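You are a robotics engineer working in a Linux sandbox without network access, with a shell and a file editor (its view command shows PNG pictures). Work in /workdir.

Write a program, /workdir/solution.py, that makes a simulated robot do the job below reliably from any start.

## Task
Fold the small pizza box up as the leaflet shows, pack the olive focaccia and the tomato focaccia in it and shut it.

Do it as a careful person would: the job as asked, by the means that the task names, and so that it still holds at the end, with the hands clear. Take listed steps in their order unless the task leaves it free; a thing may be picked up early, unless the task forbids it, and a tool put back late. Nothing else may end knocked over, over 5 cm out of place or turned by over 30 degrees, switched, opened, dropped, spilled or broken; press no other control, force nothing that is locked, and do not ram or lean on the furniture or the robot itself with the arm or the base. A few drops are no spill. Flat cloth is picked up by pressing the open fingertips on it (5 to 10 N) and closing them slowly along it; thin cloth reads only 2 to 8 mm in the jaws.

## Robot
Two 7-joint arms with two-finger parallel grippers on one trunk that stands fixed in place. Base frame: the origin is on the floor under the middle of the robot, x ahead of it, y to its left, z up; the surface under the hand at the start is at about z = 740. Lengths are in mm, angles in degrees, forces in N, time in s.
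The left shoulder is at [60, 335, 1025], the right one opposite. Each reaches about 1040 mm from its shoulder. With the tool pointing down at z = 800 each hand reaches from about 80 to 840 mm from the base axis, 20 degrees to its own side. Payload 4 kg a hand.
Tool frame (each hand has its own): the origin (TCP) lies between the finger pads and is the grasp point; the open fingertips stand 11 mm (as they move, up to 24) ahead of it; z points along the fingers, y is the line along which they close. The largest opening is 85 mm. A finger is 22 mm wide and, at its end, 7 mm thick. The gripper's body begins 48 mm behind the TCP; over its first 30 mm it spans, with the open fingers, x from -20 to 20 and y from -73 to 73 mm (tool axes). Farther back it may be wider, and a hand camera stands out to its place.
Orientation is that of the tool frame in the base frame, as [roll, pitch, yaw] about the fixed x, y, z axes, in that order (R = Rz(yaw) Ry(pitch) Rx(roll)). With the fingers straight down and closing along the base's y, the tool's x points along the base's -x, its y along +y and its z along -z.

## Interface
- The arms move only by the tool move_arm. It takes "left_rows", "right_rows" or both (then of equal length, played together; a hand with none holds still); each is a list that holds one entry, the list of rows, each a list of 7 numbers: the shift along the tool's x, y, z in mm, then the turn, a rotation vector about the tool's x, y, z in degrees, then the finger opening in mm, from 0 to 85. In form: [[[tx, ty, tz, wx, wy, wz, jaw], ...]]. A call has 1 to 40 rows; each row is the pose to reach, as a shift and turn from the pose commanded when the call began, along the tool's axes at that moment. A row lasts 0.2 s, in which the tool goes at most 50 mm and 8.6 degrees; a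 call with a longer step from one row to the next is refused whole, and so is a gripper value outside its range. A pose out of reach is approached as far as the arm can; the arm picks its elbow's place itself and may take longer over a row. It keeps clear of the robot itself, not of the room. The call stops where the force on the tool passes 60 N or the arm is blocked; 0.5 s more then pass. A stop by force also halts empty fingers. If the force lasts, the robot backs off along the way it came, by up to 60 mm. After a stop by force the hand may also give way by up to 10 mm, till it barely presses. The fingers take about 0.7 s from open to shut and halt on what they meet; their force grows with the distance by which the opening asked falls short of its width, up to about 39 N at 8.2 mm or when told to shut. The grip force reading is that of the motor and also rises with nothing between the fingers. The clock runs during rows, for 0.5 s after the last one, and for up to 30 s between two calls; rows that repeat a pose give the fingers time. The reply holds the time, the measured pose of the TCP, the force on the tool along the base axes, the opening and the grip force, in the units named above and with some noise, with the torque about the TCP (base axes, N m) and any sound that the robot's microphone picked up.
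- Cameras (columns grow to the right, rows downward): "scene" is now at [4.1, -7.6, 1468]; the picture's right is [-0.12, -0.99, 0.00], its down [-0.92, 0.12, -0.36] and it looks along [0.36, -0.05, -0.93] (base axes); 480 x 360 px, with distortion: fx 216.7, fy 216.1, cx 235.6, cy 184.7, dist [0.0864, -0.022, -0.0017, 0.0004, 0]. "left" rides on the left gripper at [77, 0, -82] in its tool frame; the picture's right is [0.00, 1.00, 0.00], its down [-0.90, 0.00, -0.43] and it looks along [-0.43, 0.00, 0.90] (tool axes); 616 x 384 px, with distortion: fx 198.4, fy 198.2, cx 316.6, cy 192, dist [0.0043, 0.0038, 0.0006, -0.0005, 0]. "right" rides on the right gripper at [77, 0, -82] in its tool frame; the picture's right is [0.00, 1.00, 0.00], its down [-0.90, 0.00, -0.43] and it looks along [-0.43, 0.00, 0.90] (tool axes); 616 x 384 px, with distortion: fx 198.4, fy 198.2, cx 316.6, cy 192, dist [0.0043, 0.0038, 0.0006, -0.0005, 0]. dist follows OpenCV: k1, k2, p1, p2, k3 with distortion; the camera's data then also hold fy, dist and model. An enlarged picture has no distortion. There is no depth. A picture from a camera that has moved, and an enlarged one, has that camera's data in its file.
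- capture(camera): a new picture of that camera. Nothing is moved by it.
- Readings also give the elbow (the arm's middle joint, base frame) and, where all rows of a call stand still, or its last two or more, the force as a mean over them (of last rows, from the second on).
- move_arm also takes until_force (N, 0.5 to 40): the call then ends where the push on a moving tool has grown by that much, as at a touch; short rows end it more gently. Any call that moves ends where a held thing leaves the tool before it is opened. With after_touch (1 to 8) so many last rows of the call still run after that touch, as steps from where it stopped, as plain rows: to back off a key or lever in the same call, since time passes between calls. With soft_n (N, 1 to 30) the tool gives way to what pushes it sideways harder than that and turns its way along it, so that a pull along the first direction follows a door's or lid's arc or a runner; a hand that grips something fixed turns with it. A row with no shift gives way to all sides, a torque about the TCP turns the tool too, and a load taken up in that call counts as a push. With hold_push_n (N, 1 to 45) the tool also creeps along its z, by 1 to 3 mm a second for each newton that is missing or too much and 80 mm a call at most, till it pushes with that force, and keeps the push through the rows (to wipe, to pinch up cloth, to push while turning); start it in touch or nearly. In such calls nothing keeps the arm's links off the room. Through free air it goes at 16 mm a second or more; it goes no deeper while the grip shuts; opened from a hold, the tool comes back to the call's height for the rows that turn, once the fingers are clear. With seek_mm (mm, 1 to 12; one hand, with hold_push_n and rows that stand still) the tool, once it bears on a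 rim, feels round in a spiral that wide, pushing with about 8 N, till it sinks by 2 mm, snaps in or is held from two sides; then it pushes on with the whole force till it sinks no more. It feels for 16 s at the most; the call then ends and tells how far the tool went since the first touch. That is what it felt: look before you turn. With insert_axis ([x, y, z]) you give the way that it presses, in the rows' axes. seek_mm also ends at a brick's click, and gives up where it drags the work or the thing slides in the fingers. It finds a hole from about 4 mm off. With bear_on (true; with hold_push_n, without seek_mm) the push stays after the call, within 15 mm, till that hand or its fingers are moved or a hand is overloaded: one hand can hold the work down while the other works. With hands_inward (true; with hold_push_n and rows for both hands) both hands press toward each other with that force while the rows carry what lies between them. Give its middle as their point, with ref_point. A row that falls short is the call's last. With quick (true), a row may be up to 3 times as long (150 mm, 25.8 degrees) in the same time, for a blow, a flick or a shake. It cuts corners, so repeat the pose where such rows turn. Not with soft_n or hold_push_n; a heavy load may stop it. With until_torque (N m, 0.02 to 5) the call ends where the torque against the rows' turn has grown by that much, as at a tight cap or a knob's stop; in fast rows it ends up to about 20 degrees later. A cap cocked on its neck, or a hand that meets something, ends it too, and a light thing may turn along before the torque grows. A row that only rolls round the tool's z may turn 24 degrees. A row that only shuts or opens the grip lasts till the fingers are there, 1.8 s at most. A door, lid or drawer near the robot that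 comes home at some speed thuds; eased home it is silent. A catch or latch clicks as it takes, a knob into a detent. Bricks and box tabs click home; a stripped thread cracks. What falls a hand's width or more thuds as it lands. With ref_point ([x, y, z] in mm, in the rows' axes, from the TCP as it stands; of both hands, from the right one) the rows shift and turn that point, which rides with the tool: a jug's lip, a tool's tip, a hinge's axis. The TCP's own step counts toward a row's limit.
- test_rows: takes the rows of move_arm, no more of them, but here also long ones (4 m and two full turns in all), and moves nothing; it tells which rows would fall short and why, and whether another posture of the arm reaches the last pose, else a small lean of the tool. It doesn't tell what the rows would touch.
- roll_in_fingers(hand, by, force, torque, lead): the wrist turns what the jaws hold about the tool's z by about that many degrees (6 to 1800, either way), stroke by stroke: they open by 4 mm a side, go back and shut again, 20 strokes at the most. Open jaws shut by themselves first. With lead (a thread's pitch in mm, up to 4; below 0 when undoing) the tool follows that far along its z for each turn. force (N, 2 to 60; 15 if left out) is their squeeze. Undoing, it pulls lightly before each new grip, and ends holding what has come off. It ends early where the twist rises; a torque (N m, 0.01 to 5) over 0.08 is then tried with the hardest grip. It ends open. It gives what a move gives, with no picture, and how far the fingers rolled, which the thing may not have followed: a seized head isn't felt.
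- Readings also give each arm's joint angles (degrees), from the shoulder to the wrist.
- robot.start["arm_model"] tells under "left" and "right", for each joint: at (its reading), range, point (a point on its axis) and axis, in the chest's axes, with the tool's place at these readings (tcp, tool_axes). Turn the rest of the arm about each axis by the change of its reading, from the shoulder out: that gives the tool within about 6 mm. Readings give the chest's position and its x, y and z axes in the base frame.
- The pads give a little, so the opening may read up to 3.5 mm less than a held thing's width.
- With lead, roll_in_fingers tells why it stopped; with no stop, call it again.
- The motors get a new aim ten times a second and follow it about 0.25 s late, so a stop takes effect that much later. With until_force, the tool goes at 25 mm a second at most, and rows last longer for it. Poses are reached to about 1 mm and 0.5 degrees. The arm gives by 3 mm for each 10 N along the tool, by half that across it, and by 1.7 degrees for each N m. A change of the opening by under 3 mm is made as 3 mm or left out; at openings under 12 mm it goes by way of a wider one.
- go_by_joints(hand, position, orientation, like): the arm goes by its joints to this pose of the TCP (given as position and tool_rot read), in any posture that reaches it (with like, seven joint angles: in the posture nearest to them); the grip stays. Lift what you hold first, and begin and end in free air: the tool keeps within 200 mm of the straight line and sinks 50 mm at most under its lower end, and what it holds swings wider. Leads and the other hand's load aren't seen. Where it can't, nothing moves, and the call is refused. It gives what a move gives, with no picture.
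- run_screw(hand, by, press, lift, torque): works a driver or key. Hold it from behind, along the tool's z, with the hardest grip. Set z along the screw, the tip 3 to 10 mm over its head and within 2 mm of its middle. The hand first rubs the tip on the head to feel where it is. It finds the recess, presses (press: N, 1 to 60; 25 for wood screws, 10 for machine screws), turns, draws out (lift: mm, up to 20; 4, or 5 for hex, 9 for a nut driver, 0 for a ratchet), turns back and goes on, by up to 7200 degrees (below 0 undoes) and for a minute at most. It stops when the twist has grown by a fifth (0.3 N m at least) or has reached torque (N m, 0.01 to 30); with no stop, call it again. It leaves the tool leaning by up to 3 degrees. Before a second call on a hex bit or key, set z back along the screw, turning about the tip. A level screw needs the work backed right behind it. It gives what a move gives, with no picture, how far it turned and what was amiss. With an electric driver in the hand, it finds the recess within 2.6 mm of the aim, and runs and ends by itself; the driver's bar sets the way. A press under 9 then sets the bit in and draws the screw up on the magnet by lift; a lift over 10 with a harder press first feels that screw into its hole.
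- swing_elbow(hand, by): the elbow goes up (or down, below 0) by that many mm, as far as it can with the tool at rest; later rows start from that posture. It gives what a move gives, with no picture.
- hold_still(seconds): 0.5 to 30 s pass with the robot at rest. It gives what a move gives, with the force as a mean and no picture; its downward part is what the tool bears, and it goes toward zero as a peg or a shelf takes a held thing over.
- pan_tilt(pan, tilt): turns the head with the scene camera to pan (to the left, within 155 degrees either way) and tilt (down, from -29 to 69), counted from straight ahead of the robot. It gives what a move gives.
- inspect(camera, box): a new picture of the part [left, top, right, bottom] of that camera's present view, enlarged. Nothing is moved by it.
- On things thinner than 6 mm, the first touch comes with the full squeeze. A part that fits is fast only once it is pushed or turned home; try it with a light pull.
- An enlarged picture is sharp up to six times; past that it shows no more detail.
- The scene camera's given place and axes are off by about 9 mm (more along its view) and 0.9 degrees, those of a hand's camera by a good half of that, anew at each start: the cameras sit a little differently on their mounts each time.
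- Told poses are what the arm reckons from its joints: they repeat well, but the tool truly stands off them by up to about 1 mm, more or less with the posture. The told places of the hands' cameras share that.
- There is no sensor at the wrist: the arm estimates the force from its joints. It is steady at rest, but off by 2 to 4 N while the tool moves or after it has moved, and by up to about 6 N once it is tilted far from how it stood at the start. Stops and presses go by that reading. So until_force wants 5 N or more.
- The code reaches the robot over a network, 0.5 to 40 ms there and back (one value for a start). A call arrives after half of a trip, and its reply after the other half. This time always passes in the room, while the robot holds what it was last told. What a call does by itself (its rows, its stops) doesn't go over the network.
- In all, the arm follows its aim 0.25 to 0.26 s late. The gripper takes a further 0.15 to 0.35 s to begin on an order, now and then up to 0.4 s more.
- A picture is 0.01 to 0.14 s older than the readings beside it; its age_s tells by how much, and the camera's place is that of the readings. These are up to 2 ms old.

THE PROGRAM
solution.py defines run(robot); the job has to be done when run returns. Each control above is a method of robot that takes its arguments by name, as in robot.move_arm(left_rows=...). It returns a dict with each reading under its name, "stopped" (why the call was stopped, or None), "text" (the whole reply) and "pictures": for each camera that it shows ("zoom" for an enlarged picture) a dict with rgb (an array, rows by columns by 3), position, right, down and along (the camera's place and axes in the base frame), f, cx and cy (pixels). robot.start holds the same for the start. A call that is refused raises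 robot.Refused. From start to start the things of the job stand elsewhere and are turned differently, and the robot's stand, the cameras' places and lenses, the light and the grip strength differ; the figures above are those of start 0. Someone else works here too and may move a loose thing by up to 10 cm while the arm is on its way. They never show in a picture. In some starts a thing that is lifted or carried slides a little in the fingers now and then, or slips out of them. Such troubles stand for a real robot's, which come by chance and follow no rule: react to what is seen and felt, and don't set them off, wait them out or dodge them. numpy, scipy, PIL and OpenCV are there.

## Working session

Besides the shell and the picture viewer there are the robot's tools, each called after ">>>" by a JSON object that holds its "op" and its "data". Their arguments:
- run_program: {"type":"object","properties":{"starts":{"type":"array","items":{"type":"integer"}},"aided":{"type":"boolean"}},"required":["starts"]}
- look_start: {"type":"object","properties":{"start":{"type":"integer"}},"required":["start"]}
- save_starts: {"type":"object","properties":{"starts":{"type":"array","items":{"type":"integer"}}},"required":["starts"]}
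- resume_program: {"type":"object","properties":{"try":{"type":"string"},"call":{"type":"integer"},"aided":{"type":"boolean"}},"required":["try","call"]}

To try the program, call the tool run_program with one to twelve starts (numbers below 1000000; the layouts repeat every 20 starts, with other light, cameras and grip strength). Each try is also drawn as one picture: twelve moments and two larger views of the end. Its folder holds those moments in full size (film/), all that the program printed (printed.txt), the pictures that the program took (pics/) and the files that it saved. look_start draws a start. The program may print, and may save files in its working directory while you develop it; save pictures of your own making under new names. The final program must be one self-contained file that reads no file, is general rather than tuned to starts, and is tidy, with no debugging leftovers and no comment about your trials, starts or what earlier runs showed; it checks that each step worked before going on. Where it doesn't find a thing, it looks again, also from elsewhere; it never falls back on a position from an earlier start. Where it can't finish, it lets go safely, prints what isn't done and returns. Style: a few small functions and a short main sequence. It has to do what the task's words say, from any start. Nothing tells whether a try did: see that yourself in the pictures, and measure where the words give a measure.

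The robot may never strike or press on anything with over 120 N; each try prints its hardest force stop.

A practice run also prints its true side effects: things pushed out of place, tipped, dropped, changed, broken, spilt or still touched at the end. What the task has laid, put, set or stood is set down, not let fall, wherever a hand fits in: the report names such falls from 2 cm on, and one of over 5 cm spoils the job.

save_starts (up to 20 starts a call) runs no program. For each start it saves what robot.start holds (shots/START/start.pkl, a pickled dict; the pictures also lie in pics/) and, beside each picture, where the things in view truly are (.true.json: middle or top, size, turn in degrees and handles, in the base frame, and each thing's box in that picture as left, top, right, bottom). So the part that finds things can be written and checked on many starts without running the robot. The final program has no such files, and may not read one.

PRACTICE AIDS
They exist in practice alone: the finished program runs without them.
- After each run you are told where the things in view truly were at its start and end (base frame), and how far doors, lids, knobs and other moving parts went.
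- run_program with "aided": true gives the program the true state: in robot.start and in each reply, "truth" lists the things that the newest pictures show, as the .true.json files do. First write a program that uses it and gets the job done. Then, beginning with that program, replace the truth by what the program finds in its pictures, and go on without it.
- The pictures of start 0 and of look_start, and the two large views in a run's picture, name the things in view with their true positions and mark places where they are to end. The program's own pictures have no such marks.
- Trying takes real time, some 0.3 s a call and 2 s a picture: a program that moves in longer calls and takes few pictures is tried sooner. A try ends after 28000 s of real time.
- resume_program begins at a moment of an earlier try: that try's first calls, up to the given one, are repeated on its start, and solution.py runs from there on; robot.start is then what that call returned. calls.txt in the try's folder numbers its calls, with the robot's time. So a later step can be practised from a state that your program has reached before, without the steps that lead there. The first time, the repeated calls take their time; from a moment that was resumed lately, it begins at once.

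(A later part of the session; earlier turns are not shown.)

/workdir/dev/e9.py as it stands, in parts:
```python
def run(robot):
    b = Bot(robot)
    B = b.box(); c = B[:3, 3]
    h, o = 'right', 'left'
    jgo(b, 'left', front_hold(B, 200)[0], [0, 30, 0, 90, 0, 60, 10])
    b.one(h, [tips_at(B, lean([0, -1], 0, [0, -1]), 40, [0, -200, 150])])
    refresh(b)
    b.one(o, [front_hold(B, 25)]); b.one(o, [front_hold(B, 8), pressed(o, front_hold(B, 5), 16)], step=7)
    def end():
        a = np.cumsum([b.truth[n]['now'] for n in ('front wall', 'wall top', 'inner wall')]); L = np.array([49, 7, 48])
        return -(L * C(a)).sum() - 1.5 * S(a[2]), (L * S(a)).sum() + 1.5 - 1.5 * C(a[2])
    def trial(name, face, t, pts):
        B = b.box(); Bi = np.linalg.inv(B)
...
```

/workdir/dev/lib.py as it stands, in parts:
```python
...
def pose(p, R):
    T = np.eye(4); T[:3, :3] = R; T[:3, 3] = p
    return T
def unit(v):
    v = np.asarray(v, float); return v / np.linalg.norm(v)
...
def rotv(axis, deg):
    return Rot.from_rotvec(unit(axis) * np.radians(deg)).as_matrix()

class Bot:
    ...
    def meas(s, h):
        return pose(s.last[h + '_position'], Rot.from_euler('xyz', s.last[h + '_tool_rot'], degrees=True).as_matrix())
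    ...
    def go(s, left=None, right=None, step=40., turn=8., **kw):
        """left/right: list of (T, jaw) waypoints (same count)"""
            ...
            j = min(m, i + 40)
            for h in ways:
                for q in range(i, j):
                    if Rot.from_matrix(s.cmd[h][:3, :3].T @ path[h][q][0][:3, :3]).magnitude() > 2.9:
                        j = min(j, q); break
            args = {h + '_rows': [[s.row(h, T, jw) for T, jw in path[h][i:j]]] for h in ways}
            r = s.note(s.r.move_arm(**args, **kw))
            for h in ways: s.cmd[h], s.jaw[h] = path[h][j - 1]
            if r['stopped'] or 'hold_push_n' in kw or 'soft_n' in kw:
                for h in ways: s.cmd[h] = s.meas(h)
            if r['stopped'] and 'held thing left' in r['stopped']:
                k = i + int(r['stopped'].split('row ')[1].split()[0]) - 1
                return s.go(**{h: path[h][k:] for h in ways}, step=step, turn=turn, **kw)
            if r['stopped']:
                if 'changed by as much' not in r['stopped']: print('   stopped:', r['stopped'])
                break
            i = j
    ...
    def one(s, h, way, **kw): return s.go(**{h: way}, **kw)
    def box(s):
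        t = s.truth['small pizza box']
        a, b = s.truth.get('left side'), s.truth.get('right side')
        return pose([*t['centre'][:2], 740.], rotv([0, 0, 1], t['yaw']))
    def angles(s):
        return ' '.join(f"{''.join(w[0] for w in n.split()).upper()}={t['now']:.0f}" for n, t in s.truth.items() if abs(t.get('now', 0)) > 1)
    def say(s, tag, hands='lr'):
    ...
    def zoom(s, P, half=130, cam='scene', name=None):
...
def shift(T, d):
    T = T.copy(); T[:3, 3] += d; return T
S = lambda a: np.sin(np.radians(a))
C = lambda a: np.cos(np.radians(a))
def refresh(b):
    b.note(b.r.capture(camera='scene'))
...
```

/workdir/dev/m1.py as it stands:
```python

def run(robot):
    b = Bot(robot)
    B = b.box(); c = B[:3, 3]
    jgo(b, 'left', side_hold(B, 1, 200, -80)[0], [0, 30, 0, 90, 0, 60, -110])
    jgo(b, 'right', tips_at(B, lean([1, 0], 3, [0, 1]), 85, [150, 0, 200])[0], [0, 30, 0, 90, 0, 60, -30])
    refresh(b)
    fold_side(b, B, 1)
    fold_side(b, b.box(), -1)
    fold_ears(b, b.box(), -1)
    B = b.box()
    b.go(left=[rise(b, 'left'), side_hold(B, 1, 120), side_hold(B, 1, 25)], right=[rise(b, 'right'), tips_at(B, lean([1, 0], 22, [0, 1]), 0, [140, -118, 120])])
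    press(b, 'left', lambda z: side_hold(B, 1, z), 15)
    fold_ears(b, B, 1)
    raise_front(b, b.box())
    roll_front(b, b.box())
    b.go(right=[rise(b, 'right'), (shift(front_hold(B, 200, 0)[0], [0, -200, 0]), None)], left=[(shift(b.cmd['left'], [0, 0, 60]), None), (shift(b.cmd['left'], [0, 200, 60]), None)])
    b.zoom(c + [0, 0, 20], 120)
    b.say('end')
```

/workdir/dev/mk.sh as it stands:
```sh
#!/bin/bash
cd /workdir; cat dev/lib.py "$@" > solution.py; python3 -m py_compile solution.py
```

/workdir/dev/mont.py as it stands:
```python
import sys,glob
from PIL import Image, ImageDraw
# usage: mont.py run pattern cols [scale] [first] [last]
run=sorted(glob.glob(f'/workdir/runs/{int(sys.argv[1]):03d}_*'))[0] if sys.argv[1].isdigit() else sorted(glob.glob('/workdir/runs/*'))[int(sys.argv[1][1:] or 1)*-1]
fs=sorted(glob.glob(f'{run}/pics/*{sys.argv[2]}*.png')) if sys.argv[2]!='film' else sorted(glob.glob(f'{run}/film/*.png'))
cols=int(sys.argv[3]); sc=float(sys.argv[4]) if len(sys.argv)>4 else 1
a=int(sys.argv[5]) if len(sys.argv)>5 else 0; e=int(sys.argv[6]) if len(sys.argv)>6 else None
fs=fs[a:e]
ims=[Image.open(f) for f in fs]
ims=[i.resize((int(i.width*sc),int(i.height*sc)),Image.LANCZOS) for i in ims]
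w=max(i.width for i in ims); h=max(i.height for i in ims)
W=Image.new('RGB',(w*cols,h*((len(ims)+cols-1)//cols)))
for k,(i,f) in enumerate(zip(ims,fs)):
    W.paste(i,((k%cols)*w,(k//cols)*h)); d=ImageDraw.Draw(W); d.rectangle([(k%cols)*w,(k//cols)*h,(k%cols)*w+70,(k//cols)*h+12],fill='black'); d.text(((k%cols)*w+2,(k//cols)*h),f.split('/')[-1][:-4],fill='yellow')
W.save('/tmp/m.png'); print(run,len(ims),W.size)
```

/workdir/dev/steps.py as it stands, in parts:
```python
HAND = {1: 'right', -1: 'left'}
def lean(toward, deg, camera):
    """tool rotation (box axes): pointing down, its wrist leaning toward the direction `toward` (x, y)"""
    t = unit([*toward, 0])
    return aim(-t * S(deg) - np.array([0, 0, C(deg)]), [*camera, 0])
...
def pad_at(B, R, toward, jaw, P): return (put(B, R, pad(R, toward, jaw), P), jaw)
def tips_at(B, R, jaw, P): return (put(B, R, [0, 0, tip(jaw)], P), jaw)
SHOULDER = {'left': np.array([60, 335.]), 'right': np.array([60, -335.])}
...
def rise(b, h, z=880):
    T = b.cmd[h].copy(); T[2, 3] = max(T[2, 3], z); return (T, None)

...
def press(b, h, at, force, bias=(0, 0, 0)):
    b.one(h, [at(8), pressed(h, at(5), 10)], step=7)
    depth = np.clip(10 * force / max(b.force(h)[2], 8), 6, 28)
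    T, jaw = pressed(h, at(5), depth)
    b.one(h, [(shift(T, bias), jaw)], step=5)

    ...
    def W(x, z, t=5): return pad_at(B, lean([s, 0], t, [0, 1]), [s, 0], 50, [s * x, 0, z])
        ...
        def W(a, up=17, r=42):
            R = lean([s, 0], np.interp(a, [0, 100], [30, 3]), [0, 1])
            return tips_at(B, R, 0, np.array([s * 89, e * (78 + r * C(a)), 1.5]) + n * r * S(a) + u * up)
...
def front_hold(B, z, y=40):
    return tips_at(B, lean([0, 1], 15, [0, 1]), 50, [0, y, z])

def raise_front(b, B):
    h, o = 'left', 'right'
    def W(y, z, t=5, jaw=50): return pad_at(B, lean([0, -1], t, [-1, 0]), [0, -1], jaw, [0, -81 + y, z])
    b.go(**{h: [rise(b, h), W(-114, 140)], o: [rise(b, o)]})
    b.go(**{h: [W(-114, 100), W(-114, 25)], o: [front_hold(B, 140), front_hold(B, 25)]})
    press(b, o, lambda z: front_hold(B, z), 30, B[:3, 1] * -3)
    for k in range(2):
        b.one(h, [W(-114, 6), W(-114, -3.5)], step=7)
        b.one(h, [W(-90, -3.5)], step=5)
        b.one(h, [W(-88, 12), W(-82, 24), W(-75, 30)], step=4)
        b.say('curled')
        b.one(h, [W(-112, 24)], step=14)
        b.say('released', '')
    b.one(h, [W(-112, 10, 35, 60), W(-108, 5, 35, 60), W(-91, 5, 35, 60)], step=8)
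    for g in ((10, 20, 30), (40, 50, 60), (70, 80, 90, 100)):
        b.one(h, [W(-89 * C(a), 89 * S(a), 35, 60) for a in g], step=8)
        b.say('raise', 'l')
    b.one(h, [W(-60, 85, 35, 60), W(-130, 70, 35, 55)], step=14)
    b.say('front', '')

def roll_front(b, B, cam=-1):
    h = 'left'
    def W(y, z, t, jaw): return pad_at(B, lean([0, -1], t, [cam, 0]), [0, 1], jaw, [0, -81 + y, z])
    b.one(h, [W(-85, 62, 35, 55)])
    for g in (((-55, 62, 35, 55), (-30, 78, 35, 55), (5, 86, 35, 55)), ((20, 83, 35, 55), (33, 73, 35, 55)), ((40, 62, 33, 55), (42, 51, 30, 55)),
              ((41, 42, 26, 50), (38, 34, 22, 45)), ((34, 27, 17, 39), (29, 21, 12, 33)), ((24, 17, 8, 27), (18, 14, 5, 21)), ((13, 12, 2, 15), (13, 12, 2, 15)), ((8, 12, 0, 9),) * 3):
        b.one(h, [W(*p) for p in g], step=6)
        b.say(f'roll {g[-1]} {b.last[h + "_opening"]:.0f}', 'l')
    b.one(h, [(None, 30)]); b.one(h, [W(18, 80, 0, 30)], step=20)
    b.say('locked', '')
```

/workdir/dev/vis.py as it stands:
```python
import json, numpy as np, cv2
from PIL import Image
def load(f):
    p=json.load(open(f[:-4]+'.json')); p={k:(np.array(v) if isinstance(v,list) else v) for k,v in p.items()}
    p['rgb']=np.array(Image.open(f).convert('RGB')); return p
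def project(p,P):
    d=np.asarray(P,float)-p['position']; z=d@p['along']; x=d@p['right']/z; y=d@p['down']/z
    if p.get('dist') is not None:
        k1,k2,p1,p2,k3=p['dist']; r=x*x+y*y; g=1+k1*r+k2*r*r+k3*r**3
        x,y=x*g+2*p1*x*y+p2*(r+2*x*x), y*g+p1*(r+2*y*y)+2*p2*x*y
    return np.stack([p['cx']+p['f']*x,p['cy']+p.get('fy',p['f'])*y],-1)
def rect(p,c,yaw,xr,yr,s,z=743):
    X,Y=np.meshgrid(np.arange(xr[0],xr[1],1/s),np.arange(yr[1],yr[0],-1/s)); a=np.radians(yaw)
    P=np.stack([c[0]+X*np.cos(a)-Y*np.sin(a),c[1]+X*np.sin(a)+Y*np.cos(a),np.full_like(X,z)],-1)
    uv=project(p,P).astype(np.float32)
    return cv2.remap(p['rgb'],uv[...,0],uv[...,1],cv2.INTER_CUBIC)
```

View /tmp/m.png

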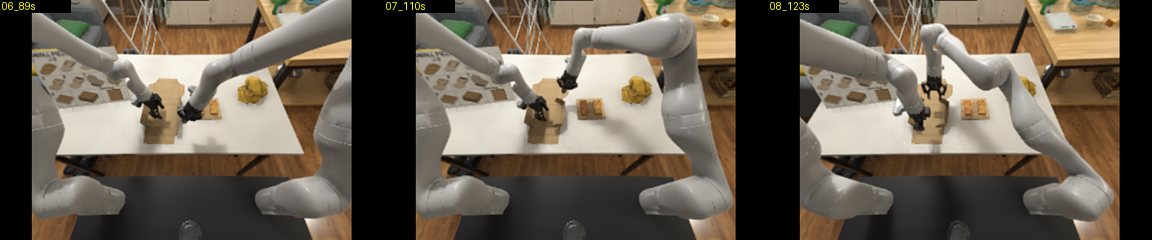

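```bash
cd /workdir
python3 - <<'EOF'
s=open('/workdir/dev/lib.py').read()
s=s.replace("""            if r['stopped'] or 'hold_push_n'""","""            short = [l for l in r['text'].split('\\n') if 'reach' in l or 'short' in l]
            if short:
                print('   SHORT', short)
                for h in ways: s.cmd[h] = s.meas(h)
                break
            if r['stopped'] or 'hold_push_n'""")
open('/workdir/dev/lib.py','w').write(s)
s=open('/workdir/dev/steps.py').read()
s=s.replace("h, o = 'left', 'right'\n    def W(y, z, t=5, jaw=50): return pad_at(B, lean([0, -1], t, [-1, 0])","h, o = 'right', 'left'\n    def W(y, z, t=5, jaw=50): return pad_at(B, lean([0, -1], t, [1, 0])")
s=s.replace("def roll_front(b, B, cam=-1):\n    h = 'left'","def roll_front(b, B, cam=1):\n    h = 'right'").replace(", 'l')",", 'r')")
s=s.replace("b.go(**{h: [rise(b, h), W(-114, 140)], o: [rise(b, o)]})","b.go(**{h: [rise(b, h), (shift(W(-114, 140)[0], B[:3, 0] * 160), 50), W(-114, 140)], o: [rise(b, o)]})")
s+='''
def drag(b, B, G):
    def at(B, s, z):
        P = B @ [s * 114, 0, z, 1]
        back = unit([*(SHOULDER[HAND[s]] - P[:2]), 0])
        return tips_at(np.eye(4), lean(back[:2], 10, [1, -s]), 0, P[:3])
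    b.go(**{HAND[s]: [rise(b, HAND[s]), at(B, s, 100), at(B, s, 20)] for s in (1, -1)})
    b.go(**{HAND[s]: [at(B, s, 8), at(B, s, -1)] for s in (1, -1)}, step=7)
    b.say('drag on')
    w = Rot.from_matrix(B[:3, :3].T @ G[:3, :3]).as_rotvec()
    path = [pose(B[:3, 3] + t * (G[:3, 3] - B[:3, 3]), B[:3, :3] @ Rot.from_rotvec(w * t).as_matrix()) for t in np.linspace(0, 1, 13)[1:]]
    b.go(**{HAND[s]: [at(T, s, -1) for T in path] for s in (1, -1)}, step=12)
    b.say('dragged')
    b.go(**{HAND[s]: [at(G, s, 100)] for s in (1, -1)}, step=25)
'''
open('/workdir/dev/steps.py','w').write(s)
s=open('/workdir/dev/m1.py').read()
s=s.replace("    refresh(b)\n","    refresh(b)\n    drag(b, B, pose([435, 190, 740], rotv([0, 0, 1], -88)))\n    B = b.box(); c = B[:3, 3]\n")
i=s.index("    b.go(right=[rise(b, 'right'), (shift(front")
s=s[:i]+'''    b.go(left=[rise(b, 'left'), (shift(front_hold(B, 200, 0)[0], [0, 200, 0]), None)], right=[(shift(b.cmd['right'], [0, 0, 60]), None), (shift(b.cmd['right'], [0, -200, 60]), None)])
    b.zoom(c + [0, 0, 20], 120)
    b.say('end')
'''
open('/workdir/dev/m1.py','w').write(s)
EOF
dev/mk.sh dev/steps.py dev/m1.py
```

```text
(no output)
```

>>> {"op": "run_program", "data": {"starts": [8], "aided": true}}

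```text
start 8: the program ran to its end; ended at 172 s after 75 calls; force stops 0; side effects: none; picture: runs/024_start8/film.png
truly, at the start (base frame, mm): small pizza box middle [515.0, 166.0, 741.0], turned -92.0 degrees; olive focaccia middle [566.0, -148.0, 758.0], turned 90.0 degrees; small pizza box inside top [517.0, 166.0, 743.0], turned -92.0 degrees; tomato focaccia middle [562.0, -64.0, 758.0], turned 94.0 degrees; focaccia board middle [564.0, -106.0, 744.0], turned 92.0 degrees; small pizza box left side middle [519.0, 280.0, 741.0], turned to 0.0 degrees (shut 90.0, open 0.0); small pizza box left front ear middle [412.0, 283.0, 741.0], turned to -0.0 degrees (shut 90.0, open 0.0); small pizza box front wall middle [409.0, 170.0, 741.0], turned to -0.0 degrees (shut 90.0, open 0.0); small pizza box wall top middle [381.0, 171.0, 741.0], turned to -0.0 degrees (shut 90.0, open 0.0); small pizza box left back ear middle [625.0, 276.0, 741.0], turned to 0.0 degrees (shut 90.0, open 0.0); small pizza box back wall middle [622.0, 162.0, 741.0], turned to -0.0 degrees (shut 90.0, open 0.0); small pizza box inner wall middle [354.0, 172.0, 741.0], turned to 0.0 degrees (shut 90.0, open 0.0); small pizza box right side middle [511.0, 52.0, 741.0], turned to 0.0 degrees (shut 90.0, open 0.0); small pizza box right front ear middle [404.0, 56.0, 741.0], turned to -0.0 degrees (shut 90.0, open 0.0); small pizza box right back ear middle [617.0, 49.0, 741.0], turned to 0.0 degrees (shut 90.0, open 0.0); small yellow t-shirt middle [698.0, -411.0, 772.0], its own corners (two of the hem, then the upper outer ends) [[619.0, -415.0, 741.0], [691.0, -407.0, 741.0], [747.0, -509.0, 741.0], [643.0, -334.0, 741.0]], the middle of its top edge [782.0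, -434.0, 745.0], 21% lying open
truly, at the end (base frame, mm): small pizza box middle [461.0, 188.0, 741.0], turned -89.0 degrees; olive focaccia middle [566.0, -148.0, 758.0], turned 90.0 degrees; small pizza box inside top [463.0, 188.0, 743.0], turned -89.0 degrees; tomato focaccia middle [562.0, -64.0, 758.0], turned 94.0 degrees; small pizza box right front ear middle [374.0, 111.0, 776.0], turned to 70.4 degrees (shut 90.0, open 0.0); small pizza box right side middle [463.0, 88.0, 763.0], turned to 62.6 degrees (shut 90.0, open 0.0); small pizza box left side middle [460.0, 289.0, 763.0], turned to 62.6 degrees (shut 90.0, open 0.0); small pizza box right back ear middle [549.0, 113.0, 775.0], turned to 73.4 degrees (shut 90.0, open 0.0); small pizza box left front ear middle [374.0, 262.0, 776.0], turned to 73.6 degrees (shut 90.0, open 0.0); small pizza box left back ear middle [548.0, 267.0, 775.0], turned to 70.6 degrees (shut 90.0, open 0.0); focaccia board middle [564.0, -106.0, 744.0], turned 92.0 degrees; small pizza box front wall middle [355.0, 187.0, 742.0], turned to 0.0 degrees (shut 90.0, open 0.0); small pizza box wall top middle [327.0, 186.0, 742.0], turned to 0.5 degrees (shut 90.0, open 0.0); small pizza box inner wall middle [300.0, 186.0, 742.0], turned to 0.7 degrees (shut 90.0, open 0.0); small pizza box back wall middle [568.0, 190.0, 742.0], turned to 0.0 degrees (shut 90.0, open 0.0); small pizza box left lid wing middle [670.0, 295.0, 742.0], turned to 0.0 degrees (shut 90.0, open 0.0)
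truly, parts that move: small pizza box left side turns from 90 (shut) to 0 (open) degrees: 0 at the start, 0 to 133.5 on the way, 62.6 at the end; small pizza box left front ear turns from 90 (shut) to 0 (open) degrees: -0 at the start, -0 to 141 on the way, 73.6 at the end; small pizza box front wall turns from 90 (shut) to 0 (open) degrees: -0 at the start, -0 to 0.7 on the way, 0 at the end; small pizza box wall top turns from 90 (shut) to 0 (open) degrees: -0 at the start, -0.2 to 1.2 on the way, 0.5 at the end; small pizza box left back ear turns from 90 (shut) to 0 (open) degrees: 0 at the start, 0 to 141.6 on the way, 70.6 at the end; small pizza box back wall turns from 90 (shut) to 0 (open) degrees: -0 at the start, -0 to -0 on the way, 0 at the end; small pizza box inner wall turns from 90 (shut) to 0 (open) degrees: 0 at the start, 0 to 1.2 on the way, 0.7 at the end; small pizza box right side turns from 90 (shut) to 0 (open) degrees: 0 at the start, 0 to 133.6 on the way, 62.6 at the end
d out of reach, approached as far as the arm can: row 1 (row 1: the arm would meet the robot's body; short by 6.0 mm and 1.0 degrees)"]
[raise] [462,188,741],-89,0 LS=63 LFE=74 LBE=71 RS=63 RFE=70 RBE=73 |r F=[-1,-1,1]
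     TEXT ["right hand out of reach, approached as far as the arm can: row 1 (row 1: the arm would meet the robot's body; short by 6.0 mm and 1.0 degrees)"]
   SHORT ["right hand out of reach, approached as far as the arm can: row 1 (row 1: the arm would meet the robot's body; short by 14.0 mm and 2.0 degrees)"]
[front] [462,188,741],-89,0 LS=63 LFE=74 LBE=71 RS=63 RFE=70 RBE=73
     TEXT ["right hand out of reach, approached as far as the arm can: row 1 (row 1: the arm would meet the robot's body; short by 14.0 mm and 2.0 degrees)"]
   SHORT ["right hand out of reach, approached as far as the arm can: row 1 (row 1: the arm would meet the robot's body; short by 11.0 mm and 5.0 degrees)"]
   SHORT ["right hand out of reach, approached as far as the arm can: row 1 (row 1: the arm would meet the robot's body; short by 5.0 mm and 5.0 degrees)"]
[roll (5,86,35,55) 55] [462,188,741],-89,0 LS=63 LFE=74 LBE=71 RS=63 RFE=70 RBE=73 |r F=[-1,-1,1]
     TEXT ["right hand out of reach, approached as far as the arm can: row 1 (row 1: the arm would meet the robot's body; short by 5.0 mm and 5.0 degrees)"]
   SHORT ["right hand out of reach, approached as far as the arm can: row 1 (row 1: the arm would meet the robot's body; short by 6.0 mm and 1.0 degrees)"]
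[roll (33,73,35,55) 55] [462,188,741],-89,0 LS=63 LFE=74 LBE=71 RS=63 RFE=70 RBE=73 |r F=[-1,-1,1]
     TEXT ["right hand out of reach, approached as far as the arm can: row 1 (row 1: the arm would meet the robot's body; short by 6.0 mm and 1.0 degrees)"]
[roll (42,51,30,55) 55] [462,188,741],-89,0 LS=63 LFE=74 LBE=71 RS=63 RFE=70 RBE=73 |r F=[-2,0,0]
[roll (38,34,22,45) 45] [462,188,741],-89,0 LS=63 LFE=74 LBE=71 RS=63 RFE=70 RBE=73 |r F=[-3,-1,2]
[roll (29,21,12,33) 33] [462,188,741],-89,0 LS=63 LFE=74 LBE=71 RS=63 RFE=70 RBE=73 |r F=[-1,-1,1]
[roll (18,14,5,21) 21] [462,188,741],-89,0 LS=63 LFE=74 LBE=71 RS=63 RFE=70 RBE=73 |r F=[-1,1,-1]
[roll (13,12,2,15) 15] [462,188,741],-89,0 LS=63 LFE=74 LBE=71 RS=63 RFE=70 RBE=73 |r F=[-1,0,-1]
[roll (8,12,0,9) 8] [462,188,741],-89,0 LS=63 LFE=74 LBE=71 RS=63 RFE=70 RBE=73 |r F=[-1,0,-1]
[locked] [462,188,741],-89,0 LS=63 LFE=74 LBE=71 RS=63 RFE=70 RBE=73
[end] [461,188,741],-89,0 LS=63 LFE=74 LBE=71 RS=63 RFE=70 RBE=73 |l F=[1,1,0] e=[2,-2,13] |r F=[-2,1,1]
```

```bash
cd /workdir && head -22 runs/024_start8/printed.txt | cut -c1-250; python3 dev/mont.py L film 2 0.75 8 10; python3 - <<'EOF'
import pickle
s=pickle.load(open('/workdir/shots/8/start.pkl','rb'))
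print(s['arm_model'])
EOF
```

```text
left [-22, 30, -26, 92, -11, 61, -84] 
right [26, 39, -20, 70, 11, 70, -46] 
[drag on] [515,166,741],-92,0  |l F=[-3,0,10] e=[0,0,5] |r F=[-4,-2,5] e=[0,0,4]
[dragged] [448,188,741],-89,0  |l F=[5,1,10] e=[4,-1,5] |r F=[1,0,5] e=[2,0,3]
[lifted] [446,188,741],-89,0 RS=44 |l F=[-2,5,34] e=[3,1,14] |r F=[-4,-14,8] e=[1,-11,1]
[side] [446,188,741],-89,0 RS=66
[lifted] [446,188,741],-89,0 LS=46 RS=66 |l F=[0,17,9] e=[0,9,4] |r F=[-6,-10,33] e=[3,1,22]
[side] [446,188,741],-89,0 LS=66 RS=66
[ears] [446,189,741],-89,0 LS=63 LFE=74 LBE=71 RS=66
[ears] [446,189,741],-89,0 LS=63 LFE=74 LBE=71 RS=63 RFE=71 RBE=74
[curled] [448,189,741],-89,0 LS=63 LFE=74 WT=1 LBE=71 IW=1 RS=63 RFE=71 RBE=74 |l F=[-2,2,5] e=[6,-2,14] |r F=[-3,0,1]
[released] [448,189,741],-89,0 LS=63 LFE=74 WT=1 LBE=71 IW=1 RS=63 RFE=71 RBE=74
[curled] [462,188,741],-89,0 LS=63 LFE=74 LBE=71 RS=63 RFE=70 RBE=73 |l F=[0,1,4] e=[6,-2,14] |r F=[-2,0,0]
[released] [462,188,741],-89,0 LS=63 LFE=74 LBE=71 RS=63 RFE=70 RBE=73
   SHORT ["right hand out of reach, approached as far as the arm can: row 3 (row 3: the arm would meet the robot's body; short by 2.0 mm and 7.0 degrees)"]
   SHORT ["right hand out of reach, approached as far as the arm can: row 1 (row 1: the arm would meet the robot's body; short by 7.0 mm and 5.0 degrees)"]
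[raise] [462,188,741],-89,0 LS=63 LFE=74 LBE=71 RS=63 RFE=70 RBE=73 |r F=[-1,0,1]
     TEXT ["right hand out of reach, approached as far as the arm can: row 1 (row 1: the arm would meet the robot's body; short by 7.0 mm and 5.0 degrees)"]
   SHORT ["right hand out of reach, approached as far as the arm can: row 3 (row 3: the arm would meet the robot's body; short by 6.0 mm and 1.0 degrees)"]
[raise] [462,188,741],-89,0 LS=63 LFE=74 LBE=71 RS=63 RFE=70 RBE=73 |r F=[-2,-1,0]
     TEXT ["right hand out of reach, approached as far as the arm can: row 3 (row 3: the arm would meet the robot's body; short by 6.0 mm and 1.0 degrees)"]
   SHORT ["right hand out of reach, approached as far as the arm can: row 1 (row 1: the arm would meet the robot's body; short by 6.0 mm and 1.0 degrees)"]
/workdir/runs/024_start8 2 (960, 300)
{'left': {'at': [-6.85, 22.48, -29.36, 84.8, 11.14, 75.57, 156.57], 'range': [[-175.0, 175.0], [-126.0, 126.0], [-175.0, 175.0], [2.0, 145.0], [-175.0, 175.0], [-117.0, 117.0], [-175.0, 175.0]], 'point': [[60.0, 330.0, -128.4], [59.4, 335.3, 0.0], [138.5, 351.3, 194.4], [216.1, 355.0, 390.0], [399.2, 268.9, 339.5], [493.3, 228.0, 313.2], [493.4, 227.7, 145.8]], 'axis': [[0.0, 0.0, -1.0], [-0.1193, 0.9929, 0.0], [0.3796, 0.0456, 0.924], [0.3458, 0.9194, -0.1874], [0.889, -0.3849, -0.248], [0.3973, 0.9177, -0.0003], [0.0011, -0.0007, -1.0]], 'slides': [False, False, False, False, False, False, False], 'tcp': [493.6, 227.6, 3.7], 'tool_axes': [[-1.0, -0.0004, -0.0011], [-0.0004, 1.0, -0.0007], [0.0011, -0.0007, -1.0]]}, 'right': {'at': [-14.27, 31.87, -49.86, 84.96, 24.75, 74.7, 142.15], 'range': [[-175.0, 175.0], [-126.0, 126.0], [-175.0, 175.0], [2.0, 145.0], [-175.0, 175.0], [-117.0, 117.0], [-175.0, 175.0]], 'point': [[60.0, -330.0, -128.4], [58.7, -335.2,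 0.0], [164.8, -368.8, 178.7], [269.4, -391.1, 359.9], [425.1, -262.7, 307.4], [505.6, -199.8, 279.4], [505.4, -199.8, 111.9]], 'axis': [[0.0, 0.0, 1.0], [0.2465, 0.9691, 0.0], [-0.5117, 0.1302, -0.8492], [-0.4703, 0.7848, 0.4037], [-0.7612, -0.5922, 0.2644], [-0.614, 0.7893, 0.0], [0.0004, 0.0003, 1.0]], 'slides': [False, False, False, False, False, False, False], 'tcp': [505.4, -199.8, -30.1], 'tool_axes': [[-1.0, -0.0006, 0.0004], [-0.0006, 1.0, -0.0003], [-0.0004, -0.0003, -1.0]]}}
```

View /tmp/m.png

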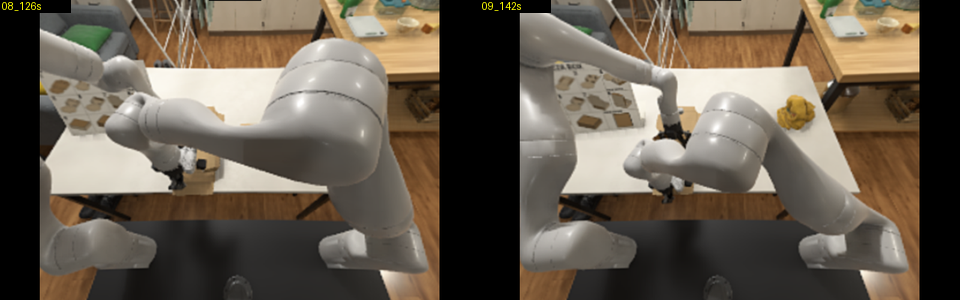

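```bash
cd /workdir
cat > /tmp/top.py <<'EOF'
import sys; sys.path.insert(0,'/workdir/dev')
from vis import *
import glob
from PIL import ImageDraw
ims=[]
for n in range(20):
    p=load(f'/workdir/shots/{n}/pics/000_scene.png')
    s=0.22
    im=Image.fromarray(rect(p,(0,0),-90,(-850,550),(100,1200),s,740))
    d=ImageDraw.Draw(im)
    def px(x,y): return ((850-y)*s,(1200-x)*s)
    for x in (300,500,850): d.line([px(x,850),px(x,-550)],fill=(0,0,255))
    for y in (0,300,450): d.line([px(100,y),px(1200,y)],fill=(255,0,0))
    d.text((2,2),str(n),fill='yellow')
    ims.append(im)
w,h=ims[0].size
W=Image.new('RGB',(w*5,h*4))
for k,i in enumerate(ims): W.paste(i,((k%5)*w,(k//5)*h))
W.save('/tmp/m.png'); print(W.size)
EOF
python3 /tmp/top.py
```

```text
(1540, 968)
```

View /tmp/m.png

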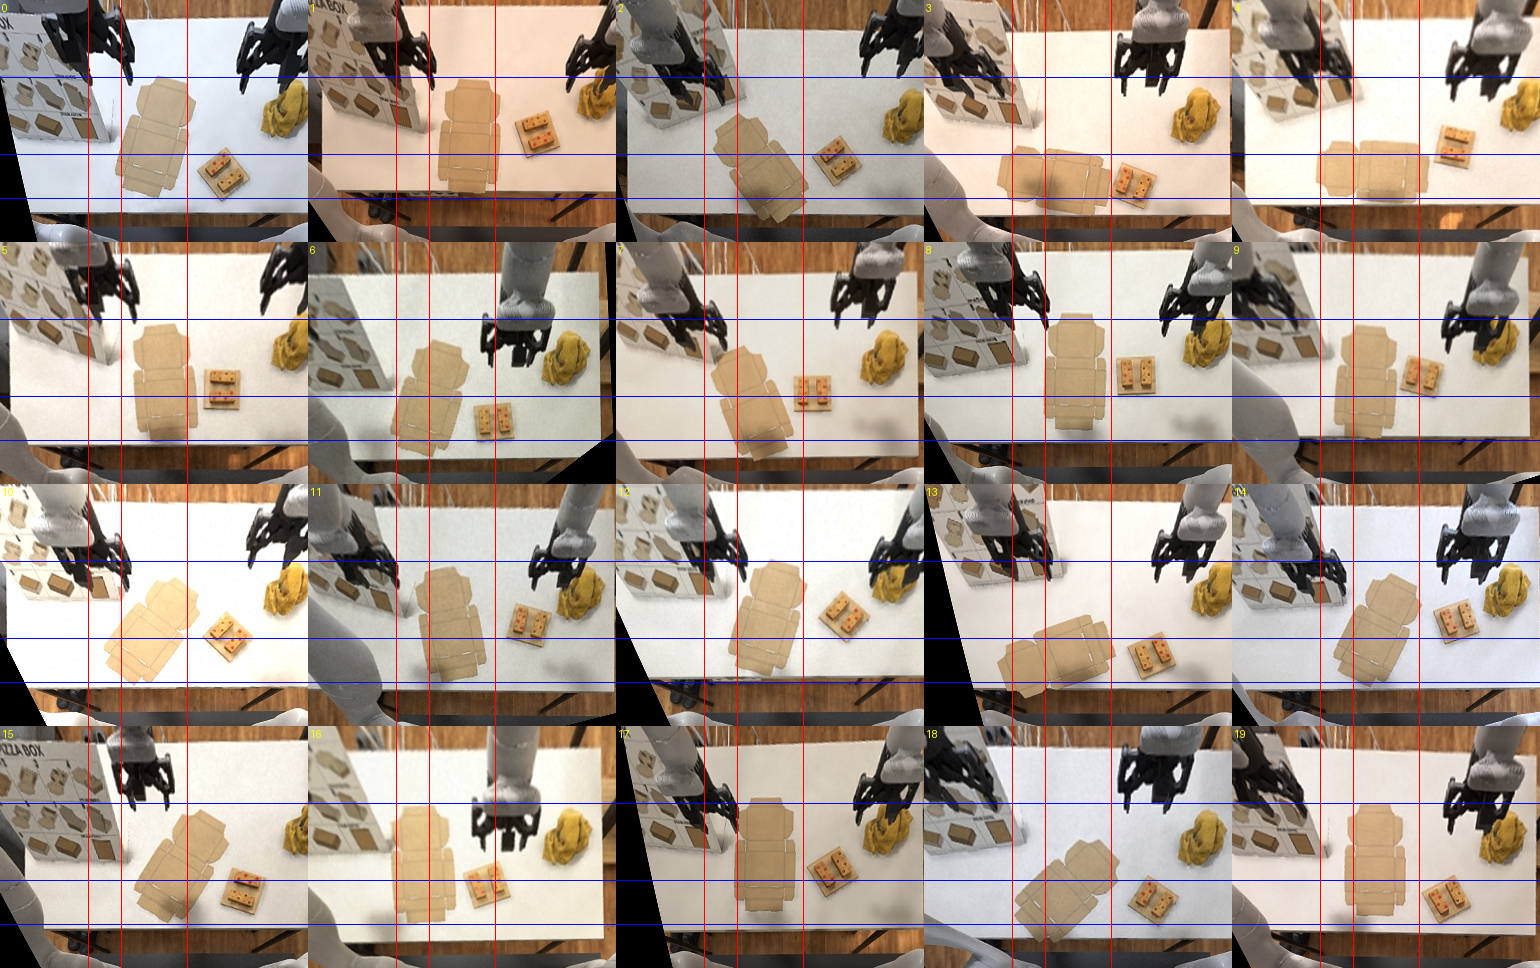

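```bash
cd /workdir
python3 - <<'EOF'
s=open('/workdir/dev/lib.py').read()
s=s.replace("""                for h in ways: s.cmd[h] = s.meas(h)
            if r['stopped'] and 'held thing left' in r['stopped']:
""","""                for h in s.cmd if r['stopped'] else ways: s.cmd[h] = s.meas(h)
            if r['stopped'] and 'held thing left' in r['stopped']:
                print('   LEFT', r['stopped'][:32])
""")
open('/workdir/dev/lib.py','w').write(s)
s=open('/workdir/dev/steps.py').read()
i=s.index('def raise_front'); j=s.index('def drag')
s=s[:i]+'''def front_tool(t, side=0):
    return rotv([0, 1, 0], side) @ lean([0, -1], t, [-1, 0])

def raise_front(b, B):
    h, o = 'right', 'left'
    def W(y, z, t=5, jaw=50, side=0): return pad_at(B, front_tool(t, side), [0, -1], jaw, [0, -81 + y, z])
    b.go(**{h: [rise(b, h), (shift(W(-114, 140)[0], B[:3, 0] * 160), 50), W(-114, 140)], o: [rise(b, o)]})
    b.go(**{h: [W(-114, 100), W(-114, 25)], o: [front_hold(B, 140), front_hold(B, 25)]})
    press(b, o, lambda z: front_hold(B, z), 30, B[:3, 1] * -3)
    for k in range(2):
        b.one(h, [W(-114, 6), W(-114, -3.5)], step=7)
        b.one(h, [W(-90, -3.5)], step=5)
        b.one(h, [W(-88, 12), W(-82, 24), W(-75, 30)], step=4)
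        b.say('curled')
        b.one(h, [W(-112, 24)], step=14)
        b.say('released', '')
    b.one(h, [W(-112, 10, 25, 60, 15), W(-108, 6, 25, 60, 15), W(-93, 6, 25, 60, 15)], step=8)
    for g in ((10, 20, 30), (40, 50, 60), (70, 80, 90, 100)):
        b.one(h, [W(-np.interp(a, [10, 60], [93, 87]) * C(a), np.interp(a, [10, 60], [93, 87]) * S(a), 25, 60, 15) for a in g], step=8)
        b.say('raise', 'r')
    b.one(h, [W(-60, 85, 25, 60, 15), W(-130, 80, 20, 55, 15)], step=14)
    b.say('front', '')

def roll_front(b, B):
    h = 'right'
    def W(y, z, t, jaw): return pad_at(B, front_tool(t, 15), [0, 1], jaw, [0, -81 + y, z])
    b.one(h, [W(-85, 62, 25, 55)])
    for g in (((-55, 62, 25, 55), (-30, 78, 25, 55), (5, 86, 25, 55)), ((20, 83, 25, 55), (33, 73, 25, 55)), ((40, 62, 25, 55), (42, 51, 25, 52)),
              ((41, 42, 22, 48), (38, 34, 20, 44)), ((34, 27, 17, 39), (29, 21, 12, 33)), ((24, 17, 8, 27), (18, 14, 5, 21)), ((13, 12, 2, 15), (13, 12, 2, 15)), ((8, 12, 0, 9),) * 3):
        b.one(h, [W(*p) for p in g], step=6)
        b.say(f'roll {g[-1]} {b.last[h + "_opening"]:.0f}', 'r')
    b.one(h, [(None, 30)]); b.one(h, [W(18, 80, 0, 30)], step=20)
    b.say('locked', '')

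'''+s[j:]
open('/workdir/dev/steps.py','w').write(s)
s=open('/workdir/dev/m1.py').read()
s=s.replace("    drag(b, B, pose([435, 190, 740], rotv([0, 0, 1], -88)))\n","")
open('/workdir/dev/m1.py','w').write(s)
EOF
dev/mk.sh dev/steps.py dev/m1.py
```

```text
(no output)
```

>>> {"op": "run_program", "data": {"starts": [8], "aided": true}}

```text
start 8: the program ran to its end; ended at 168 s after 71 calls; force stops 0; side effects: none; picture: runs/025_start8/film.png
truly, at the start (base frame, mm): small pizza box middle [515.0, 166.0, 741.0], turned -92.0 degrees; olive focaccia middle [566.0, -148.0, 758.0], turned 90.0 degrees; small pizza box inside top [517.0, 166.0, 743.0], turned -92.0 degrees; tomato focaccia middle [562.0, -64.0, 758.0], turned 94.0 degrees; focaccia board middle [564.0, -106.0, 744.0], turned 92.0 degrees; small pizza box left side middle [519.0, 280.0, 741.0], turned to 0.0 degrees (shut 90.0, open 0.0); small pizza box left front ear middle [412.0, 283.0, 741.0], turned to -0.0 degrees (shut 90.0, open 0.0); small pizza box front wall middle [409.0, 170.0, 741.0], turned to -0.0 degrees (shut 90.0, open 0.0); small pizza box wall top middle [381.0, 171.0, 741.0], turned to -0.0 degrees (shut 90.0, open 0.0); small pizza box left back ear middle [625.0, 276.0, 741.0], turned to 0.0 degrees (shut 90.0, open 0.0); small pizza box back wall middle [622.0, 162.0, 741.0], turned to -0.0 degrees (shut 90.0, open 0.0); small pizza box inner wall middle [354.0, 172.0, 741.0], turned to 0.0 degrees (shut 90.0, open 0.0); small pizza box right side middle [511.0, 52.0, 741.0], turned to 0.0 degrees (shut 90.0, open 0.0); small pizza box right front ear middle [404.0, 56.0, 741.0], turned to -0.0 degrees (shut 90.0, open 0.0); small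 pizza box right back ear middle [617.0, 49.0, 741.0], turned to 0.0 degrees (shut 90.0, open 0.0); small yellow t-shirt middle [698.0, -411.0, 772.0], its own corners (two of the hem, then the upper outer ends) [[619.0, -415.0, 741.0], [691.0, -407.0, 741.0], [747.0, -509.0, 741.0], [643.0, -334.0, 741.0]], the middle of its top edge [782.0, -434.0, 745.0], 21% lying open
truly, at the end (base frame, mm): small pizza box middle [516.0, 165.0, 742.0], turned -92.0 degrees; olive focaccia middle [566.0, -148.0, 758.0], turned 90.0 degrees; small pizza box inside top [518.0, 165.0, 743.0], turned -92.0 degrees; tomato focaccia middle [562.0, -64.0, 758.0], turned 94.0 degrees; small pizza box right front ear middle [438.0, 90.0, 778.0], turned to 94.9 degrees (shut 90.0, open 0.0); small pizza box right side middle [513.0, 63.0, 762.0], turned to 57.7 degrees (shut 90.0, open 0.0); focaccia board middle [564.0, -106.0, 744.0], turned 92.0 degrees; small pizza box left side middle [519.0, 267.0, 762.0], turned to 58.3 degrees (shut 90.0, open 0.0); small pizza box inner wall middle [433.0, 167.0, 801.0], turned to 19.3 degrees (shut 90.0, open 0.0); small pizza box left front ear middle [443.0, 244.0, 778.0], turned to 95.0 degrees (shut 90.0, open 0.0); small pizza box left back ear middle [606.0, 242.0, 776.0], turned to 70.0 degrees (shut 90.0, open 0.0); small pizza box wall top middle [411.0, 168.0, 786.0], turned to 70.2 degrees (shut 90.0, open 0.0); small pizza box right back ear middle [601.0, 82.0, 776.0], turned to 70.0 degrees (shut 90.0, open 0.0); small pizza box front wall middle [421.0, 168.0, 762.0], turned to 58.2 degrees (shut 90.0, open 0.0); pizza box leaflet middle [695.0, 598.0, 873.0], turned -80.0 degrees; small pizza box back wall middle [622.0,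 162.0, 741.0], turned to -0.0 degrees (shut 90.0, open 0.0)
truly, parts that move: small pizza box left side turns from 90 (shut) to 0 (open) degrees: 0 at the start, 0 to 133.8 on the way, 58.3 at the end; small pizza box left front ear turns from 90 (shut) to 0 (open) degrees: -0 at the start, -0 to 169.9 on the way, 95 at the end; small pizza box front wall turns from 90 (shut) to 0 (open) degrees: -0 at the start, -0 to 108.1 on the way, 58.2 at the end; small pizza box wall top turns from 90 (shut) to 0 (open) degrees: -0 at the start, -0 to 126.2 on the way, 70.2 at the end; small pizza box left back ear turns from 90 (shut) to 0 (open) degrees: 0 at the start, 0 to 140.5 on the way, 70 at the end; small pizza box back wall turns from 90 (shut) to 0 (open) degrees: -0 at the start, -0 to -0 on the way, -0 at the end; small pizza box inner wall turns from 90 (shut) to 0 (open) degrees: 0 at the start, 0 to 42.3 on the way, 19.3 at the end; small pizza box right side turns from 90 (shut) to 0 (open) degrees: 0 at the start, 0 to 132.5 on the way, 57.7 at the end
,2]
[side] [516,166,741],-92,0 RS=66
   LEFT stopped in row 3 (left hand): th
[lifted] [516,166,741],-92,0 LS=45 RS=65 |l F=[-1,14,6] e=[1,10,3] |r F=[-6,-7,32] e=[5,2,24]
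[side] [516,166,741],-92,0 LS=66 RS=65
[ears] [516,167,741],-92,0 LS=63 LFE=71 LBE=70 RS=65
   LEFT stopped in row 3 (right hand): t
[ears] [515,166,741],-92,0 LS=63 LFE=71 LBE=70 RS=62 RFE=70 RBE=70
   LEFT stopped in row 3 (left hand): th
[curled] [516,166,741],-92,0 LS=63 LFE=71 WT=16 LBE=70 IW=28 RS=62 RFE=70 RBE=70 |l F=[3,2,28] e=[7,-1,19] |r F=[-15,-3,9] e=[-12,2,3]
[released] [516,166,741],-92,0 LS=63 LFE=71 WT=2 LBE=70 IW=9 RS=62 RFE=70 RBE=70
[curled] [516,166,741],-92,0 LS=63 LFE=71 WT=17 LBE=70 IW=38 RS=62 RFE=70 RBE=70 |l F=[3,2,28] e=[7,-1,19] |r F=[-8,0,4] e=[-6,2,1]
[released] [516,166,741],-92,0 LS=63 LFE=71 WT=4 LBE=70 IW=15 RS=62 RFE=70 RBE=70
[raise] [516,166,741],-92,0 LS=63 LFE=71 FW=16 WT=10 LBE=70 IW=26 RS=62 RFE=70 RBE=70 |r F=[-4,0,0]
[raise] [516,166,741],-92,0 LS=63 LFE=71 FW=42 WT=12 LBE=70 IW=29 RS=62 RFE=70 RBE=70 |r F=[-4,1,2]
[raise] [516,166,741],-92,0 LS=62 LFE=89 FW=84 WT=12 LBE=70 IW=29 RS=61 RFE=90 RBE=70 |r F=[-2,-1,4]
[front] [516,166,741],-92,0 LS=62 LFE=71 FW=39 WT=4 LBE=70 IW=16 RS=61 RFE=70 RBE=70
[roll (5,86,25,55) 55] [516,166,741],-92,0 LS=62 LFE=90 FW=88 WT=7 LBE=70 IW=19 RS=61 RFE=91 RBE=70 |r F=[-3,0,0]
[roll (33,73,25,55) 56] [516,166,741],-92,0 LS=62 LFE=118 FW=101 WT=13 LBE=70 IW=30 RS=62 RFE=118 RBE=70 |r F=[-3,-2,4] e=[0,1,2]
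[roll (42,51,25,52) 53] [516,166,741],-92,0 LS=62 LFE=145 FW=108 WT=27 LBE=70 IW=39 RS=62 RFE=145 RBE=70 |r F=[-1,-1,8] e=[3,1,6]
[roll (38,34,20,44) 46] [516,166,741],-92,0 LS=60 LFE=165 FW=107 WT=60 LBE=70 IW=42 RS=59 RFE=164 RBE=70 |r F=[2,0,7] e=[4,0,4]
[roll (29,21,12,33) 33] [516,166,741],-92,0 LS=60 LFE=170 FW=105 WT=97 LBE=70 IW=36 RS=59 RFE=170 RBE=70 |r F=[0,0,5] e=[4,0,3]
[roll (18,14,5,21) 24] [516,166,741],-92,0 LS=60 LFE=165 FW=91 WT=118 LBE=70 IW=31 RS=59 RFE=165 RBE=70 |r F=[-3,-4,13] e=[2,0,7]
[roll (13,12,2,15) 23] [516,166,741],-92,0 LS=60 LFE=164 FW=89 WT=124 LBE=70 IW=26 RS=59 RFE=164 RBE=70 |r F=[-2,-2,14] e=[2,1,9]
[roll (8,12,0,9) 23] [516,166,741],-92,0 LS=60 LFE=164 FW=88 WT=126 LBE=70 IW=25 RS=59 RFE=164 RBE=70 |r F=[-1,-3,13] e=[4,1,9]
   LEFT stopped in row 3 (right hand): t
[locked] [516,165,741],-92,0 LS=58 LFE=95 FW=58 WT=70 LBE=70 IW=19 RS=58 RFE=95 RBE=70
[end] [516,165,742],-92,0 LS=58 LFE=95 FW=58 WT=70 LBE=70 IW=19 RS=58 RFE=95 RBE=70 |l F=[-1,0,-2] e=[0,-1,-2] |r F=[-1,0,0]
```

```bash
cd /workdir
awk 'NR>=36 && NR<=46' runs/025_start8/calls.txt
python3 - <<'EOF'
s=open('/workdir/dev/steps.py').read()
i=s.index("    b.one(h, [W(-60, 85, 25, 60, 15)"); j=s.index('def drag')
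s=s[:i]+'''    for g in (((30, 80), (40, 66)), ((43, 52),), ((41, 42),)):
        b.one(h, [W(y, z, 20, 60, 15) for y, z in g], step=6)
        b.say('crease', 'r')
    b.one(h, [W(20, 75, 20, 60, 15), W(-40, 95, 25, 60, 15), W(-130, 85, 25, 60, 15)], step=14)
    b.say('front', '')

def roll_front(b, B):
    h = 'right'
    def W(y, z, t, jaw): return pad_at(B, front_tool(t, 15), [0, 1], jaw, [0, -81 + y, z])
    b.one(h, [W(-55, 80, 25, 60)])
    for g in (((-25, 80, 25, 60), (3, 82, 25, 60)), ((13, 76, 25, 60), (20, 68, 25, 60)), ((27, 62, 25, 55), (32, 57, 25, 50)), ((39, 51, 25, 48),),
              ((40, 42, 22, 46), (37, 34, 20, 43)), ((34, 27, 17, 39), (29, 21, 12, 33)), ((24, 17, 8, 27), (18, 14, 5, 21)), ((13, 12, 2, 15), (13, 12, 2, 15)), ((8, 12, 0, 9),) * 3):
        b.one(h, [W(*p) for p in g], step=6)
        b.say(f'roll {g[-1]} {b.last[h + "_opening"]:.0f}', 'r')
    b.one(h, [(None, 30)]); b.one(h, [W(18, 80, 0, 30)], step=20)
    b.say('locked', '')

'''+s[j:]
open('/workdir/dev/steps.py','w').write(s)
s=open('/workdir/dev/lib.py').read()
s=s.replace("                print('   LEFT', r['stopped'][:32])\n","")
s=s.replace("for n, t in s.truth.items() if abs","for n, t in sorted(s.truth.items()) if abs")
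open('/workdir/dev/lib.py','w').write(s)
s=open('/workdir/dev/m1.py').read()
open('/workdir/dev/m2.py','w').write('''
def run(robot):
    b = Bot(robot)
    refresh(b)
    B = b.box(); c = B[:3, 3]
'''+s[s.index("    raise_front"):])
EOF
dev/mk.sh dev/steps.py dev/m2.py
```

```text
36 101.3 s move_arm
37 104.8 s move_arm
38 107.3 s move_arm
39 108.3 s move_arm
40 112.6 s move_arm
41 116.8 s move_arm
42 119.1 s move_arm
43 120.7 s move_arm
44 122.2 s move_arm
45 123.7 s move_arm
46 126.9 s move_arm
```

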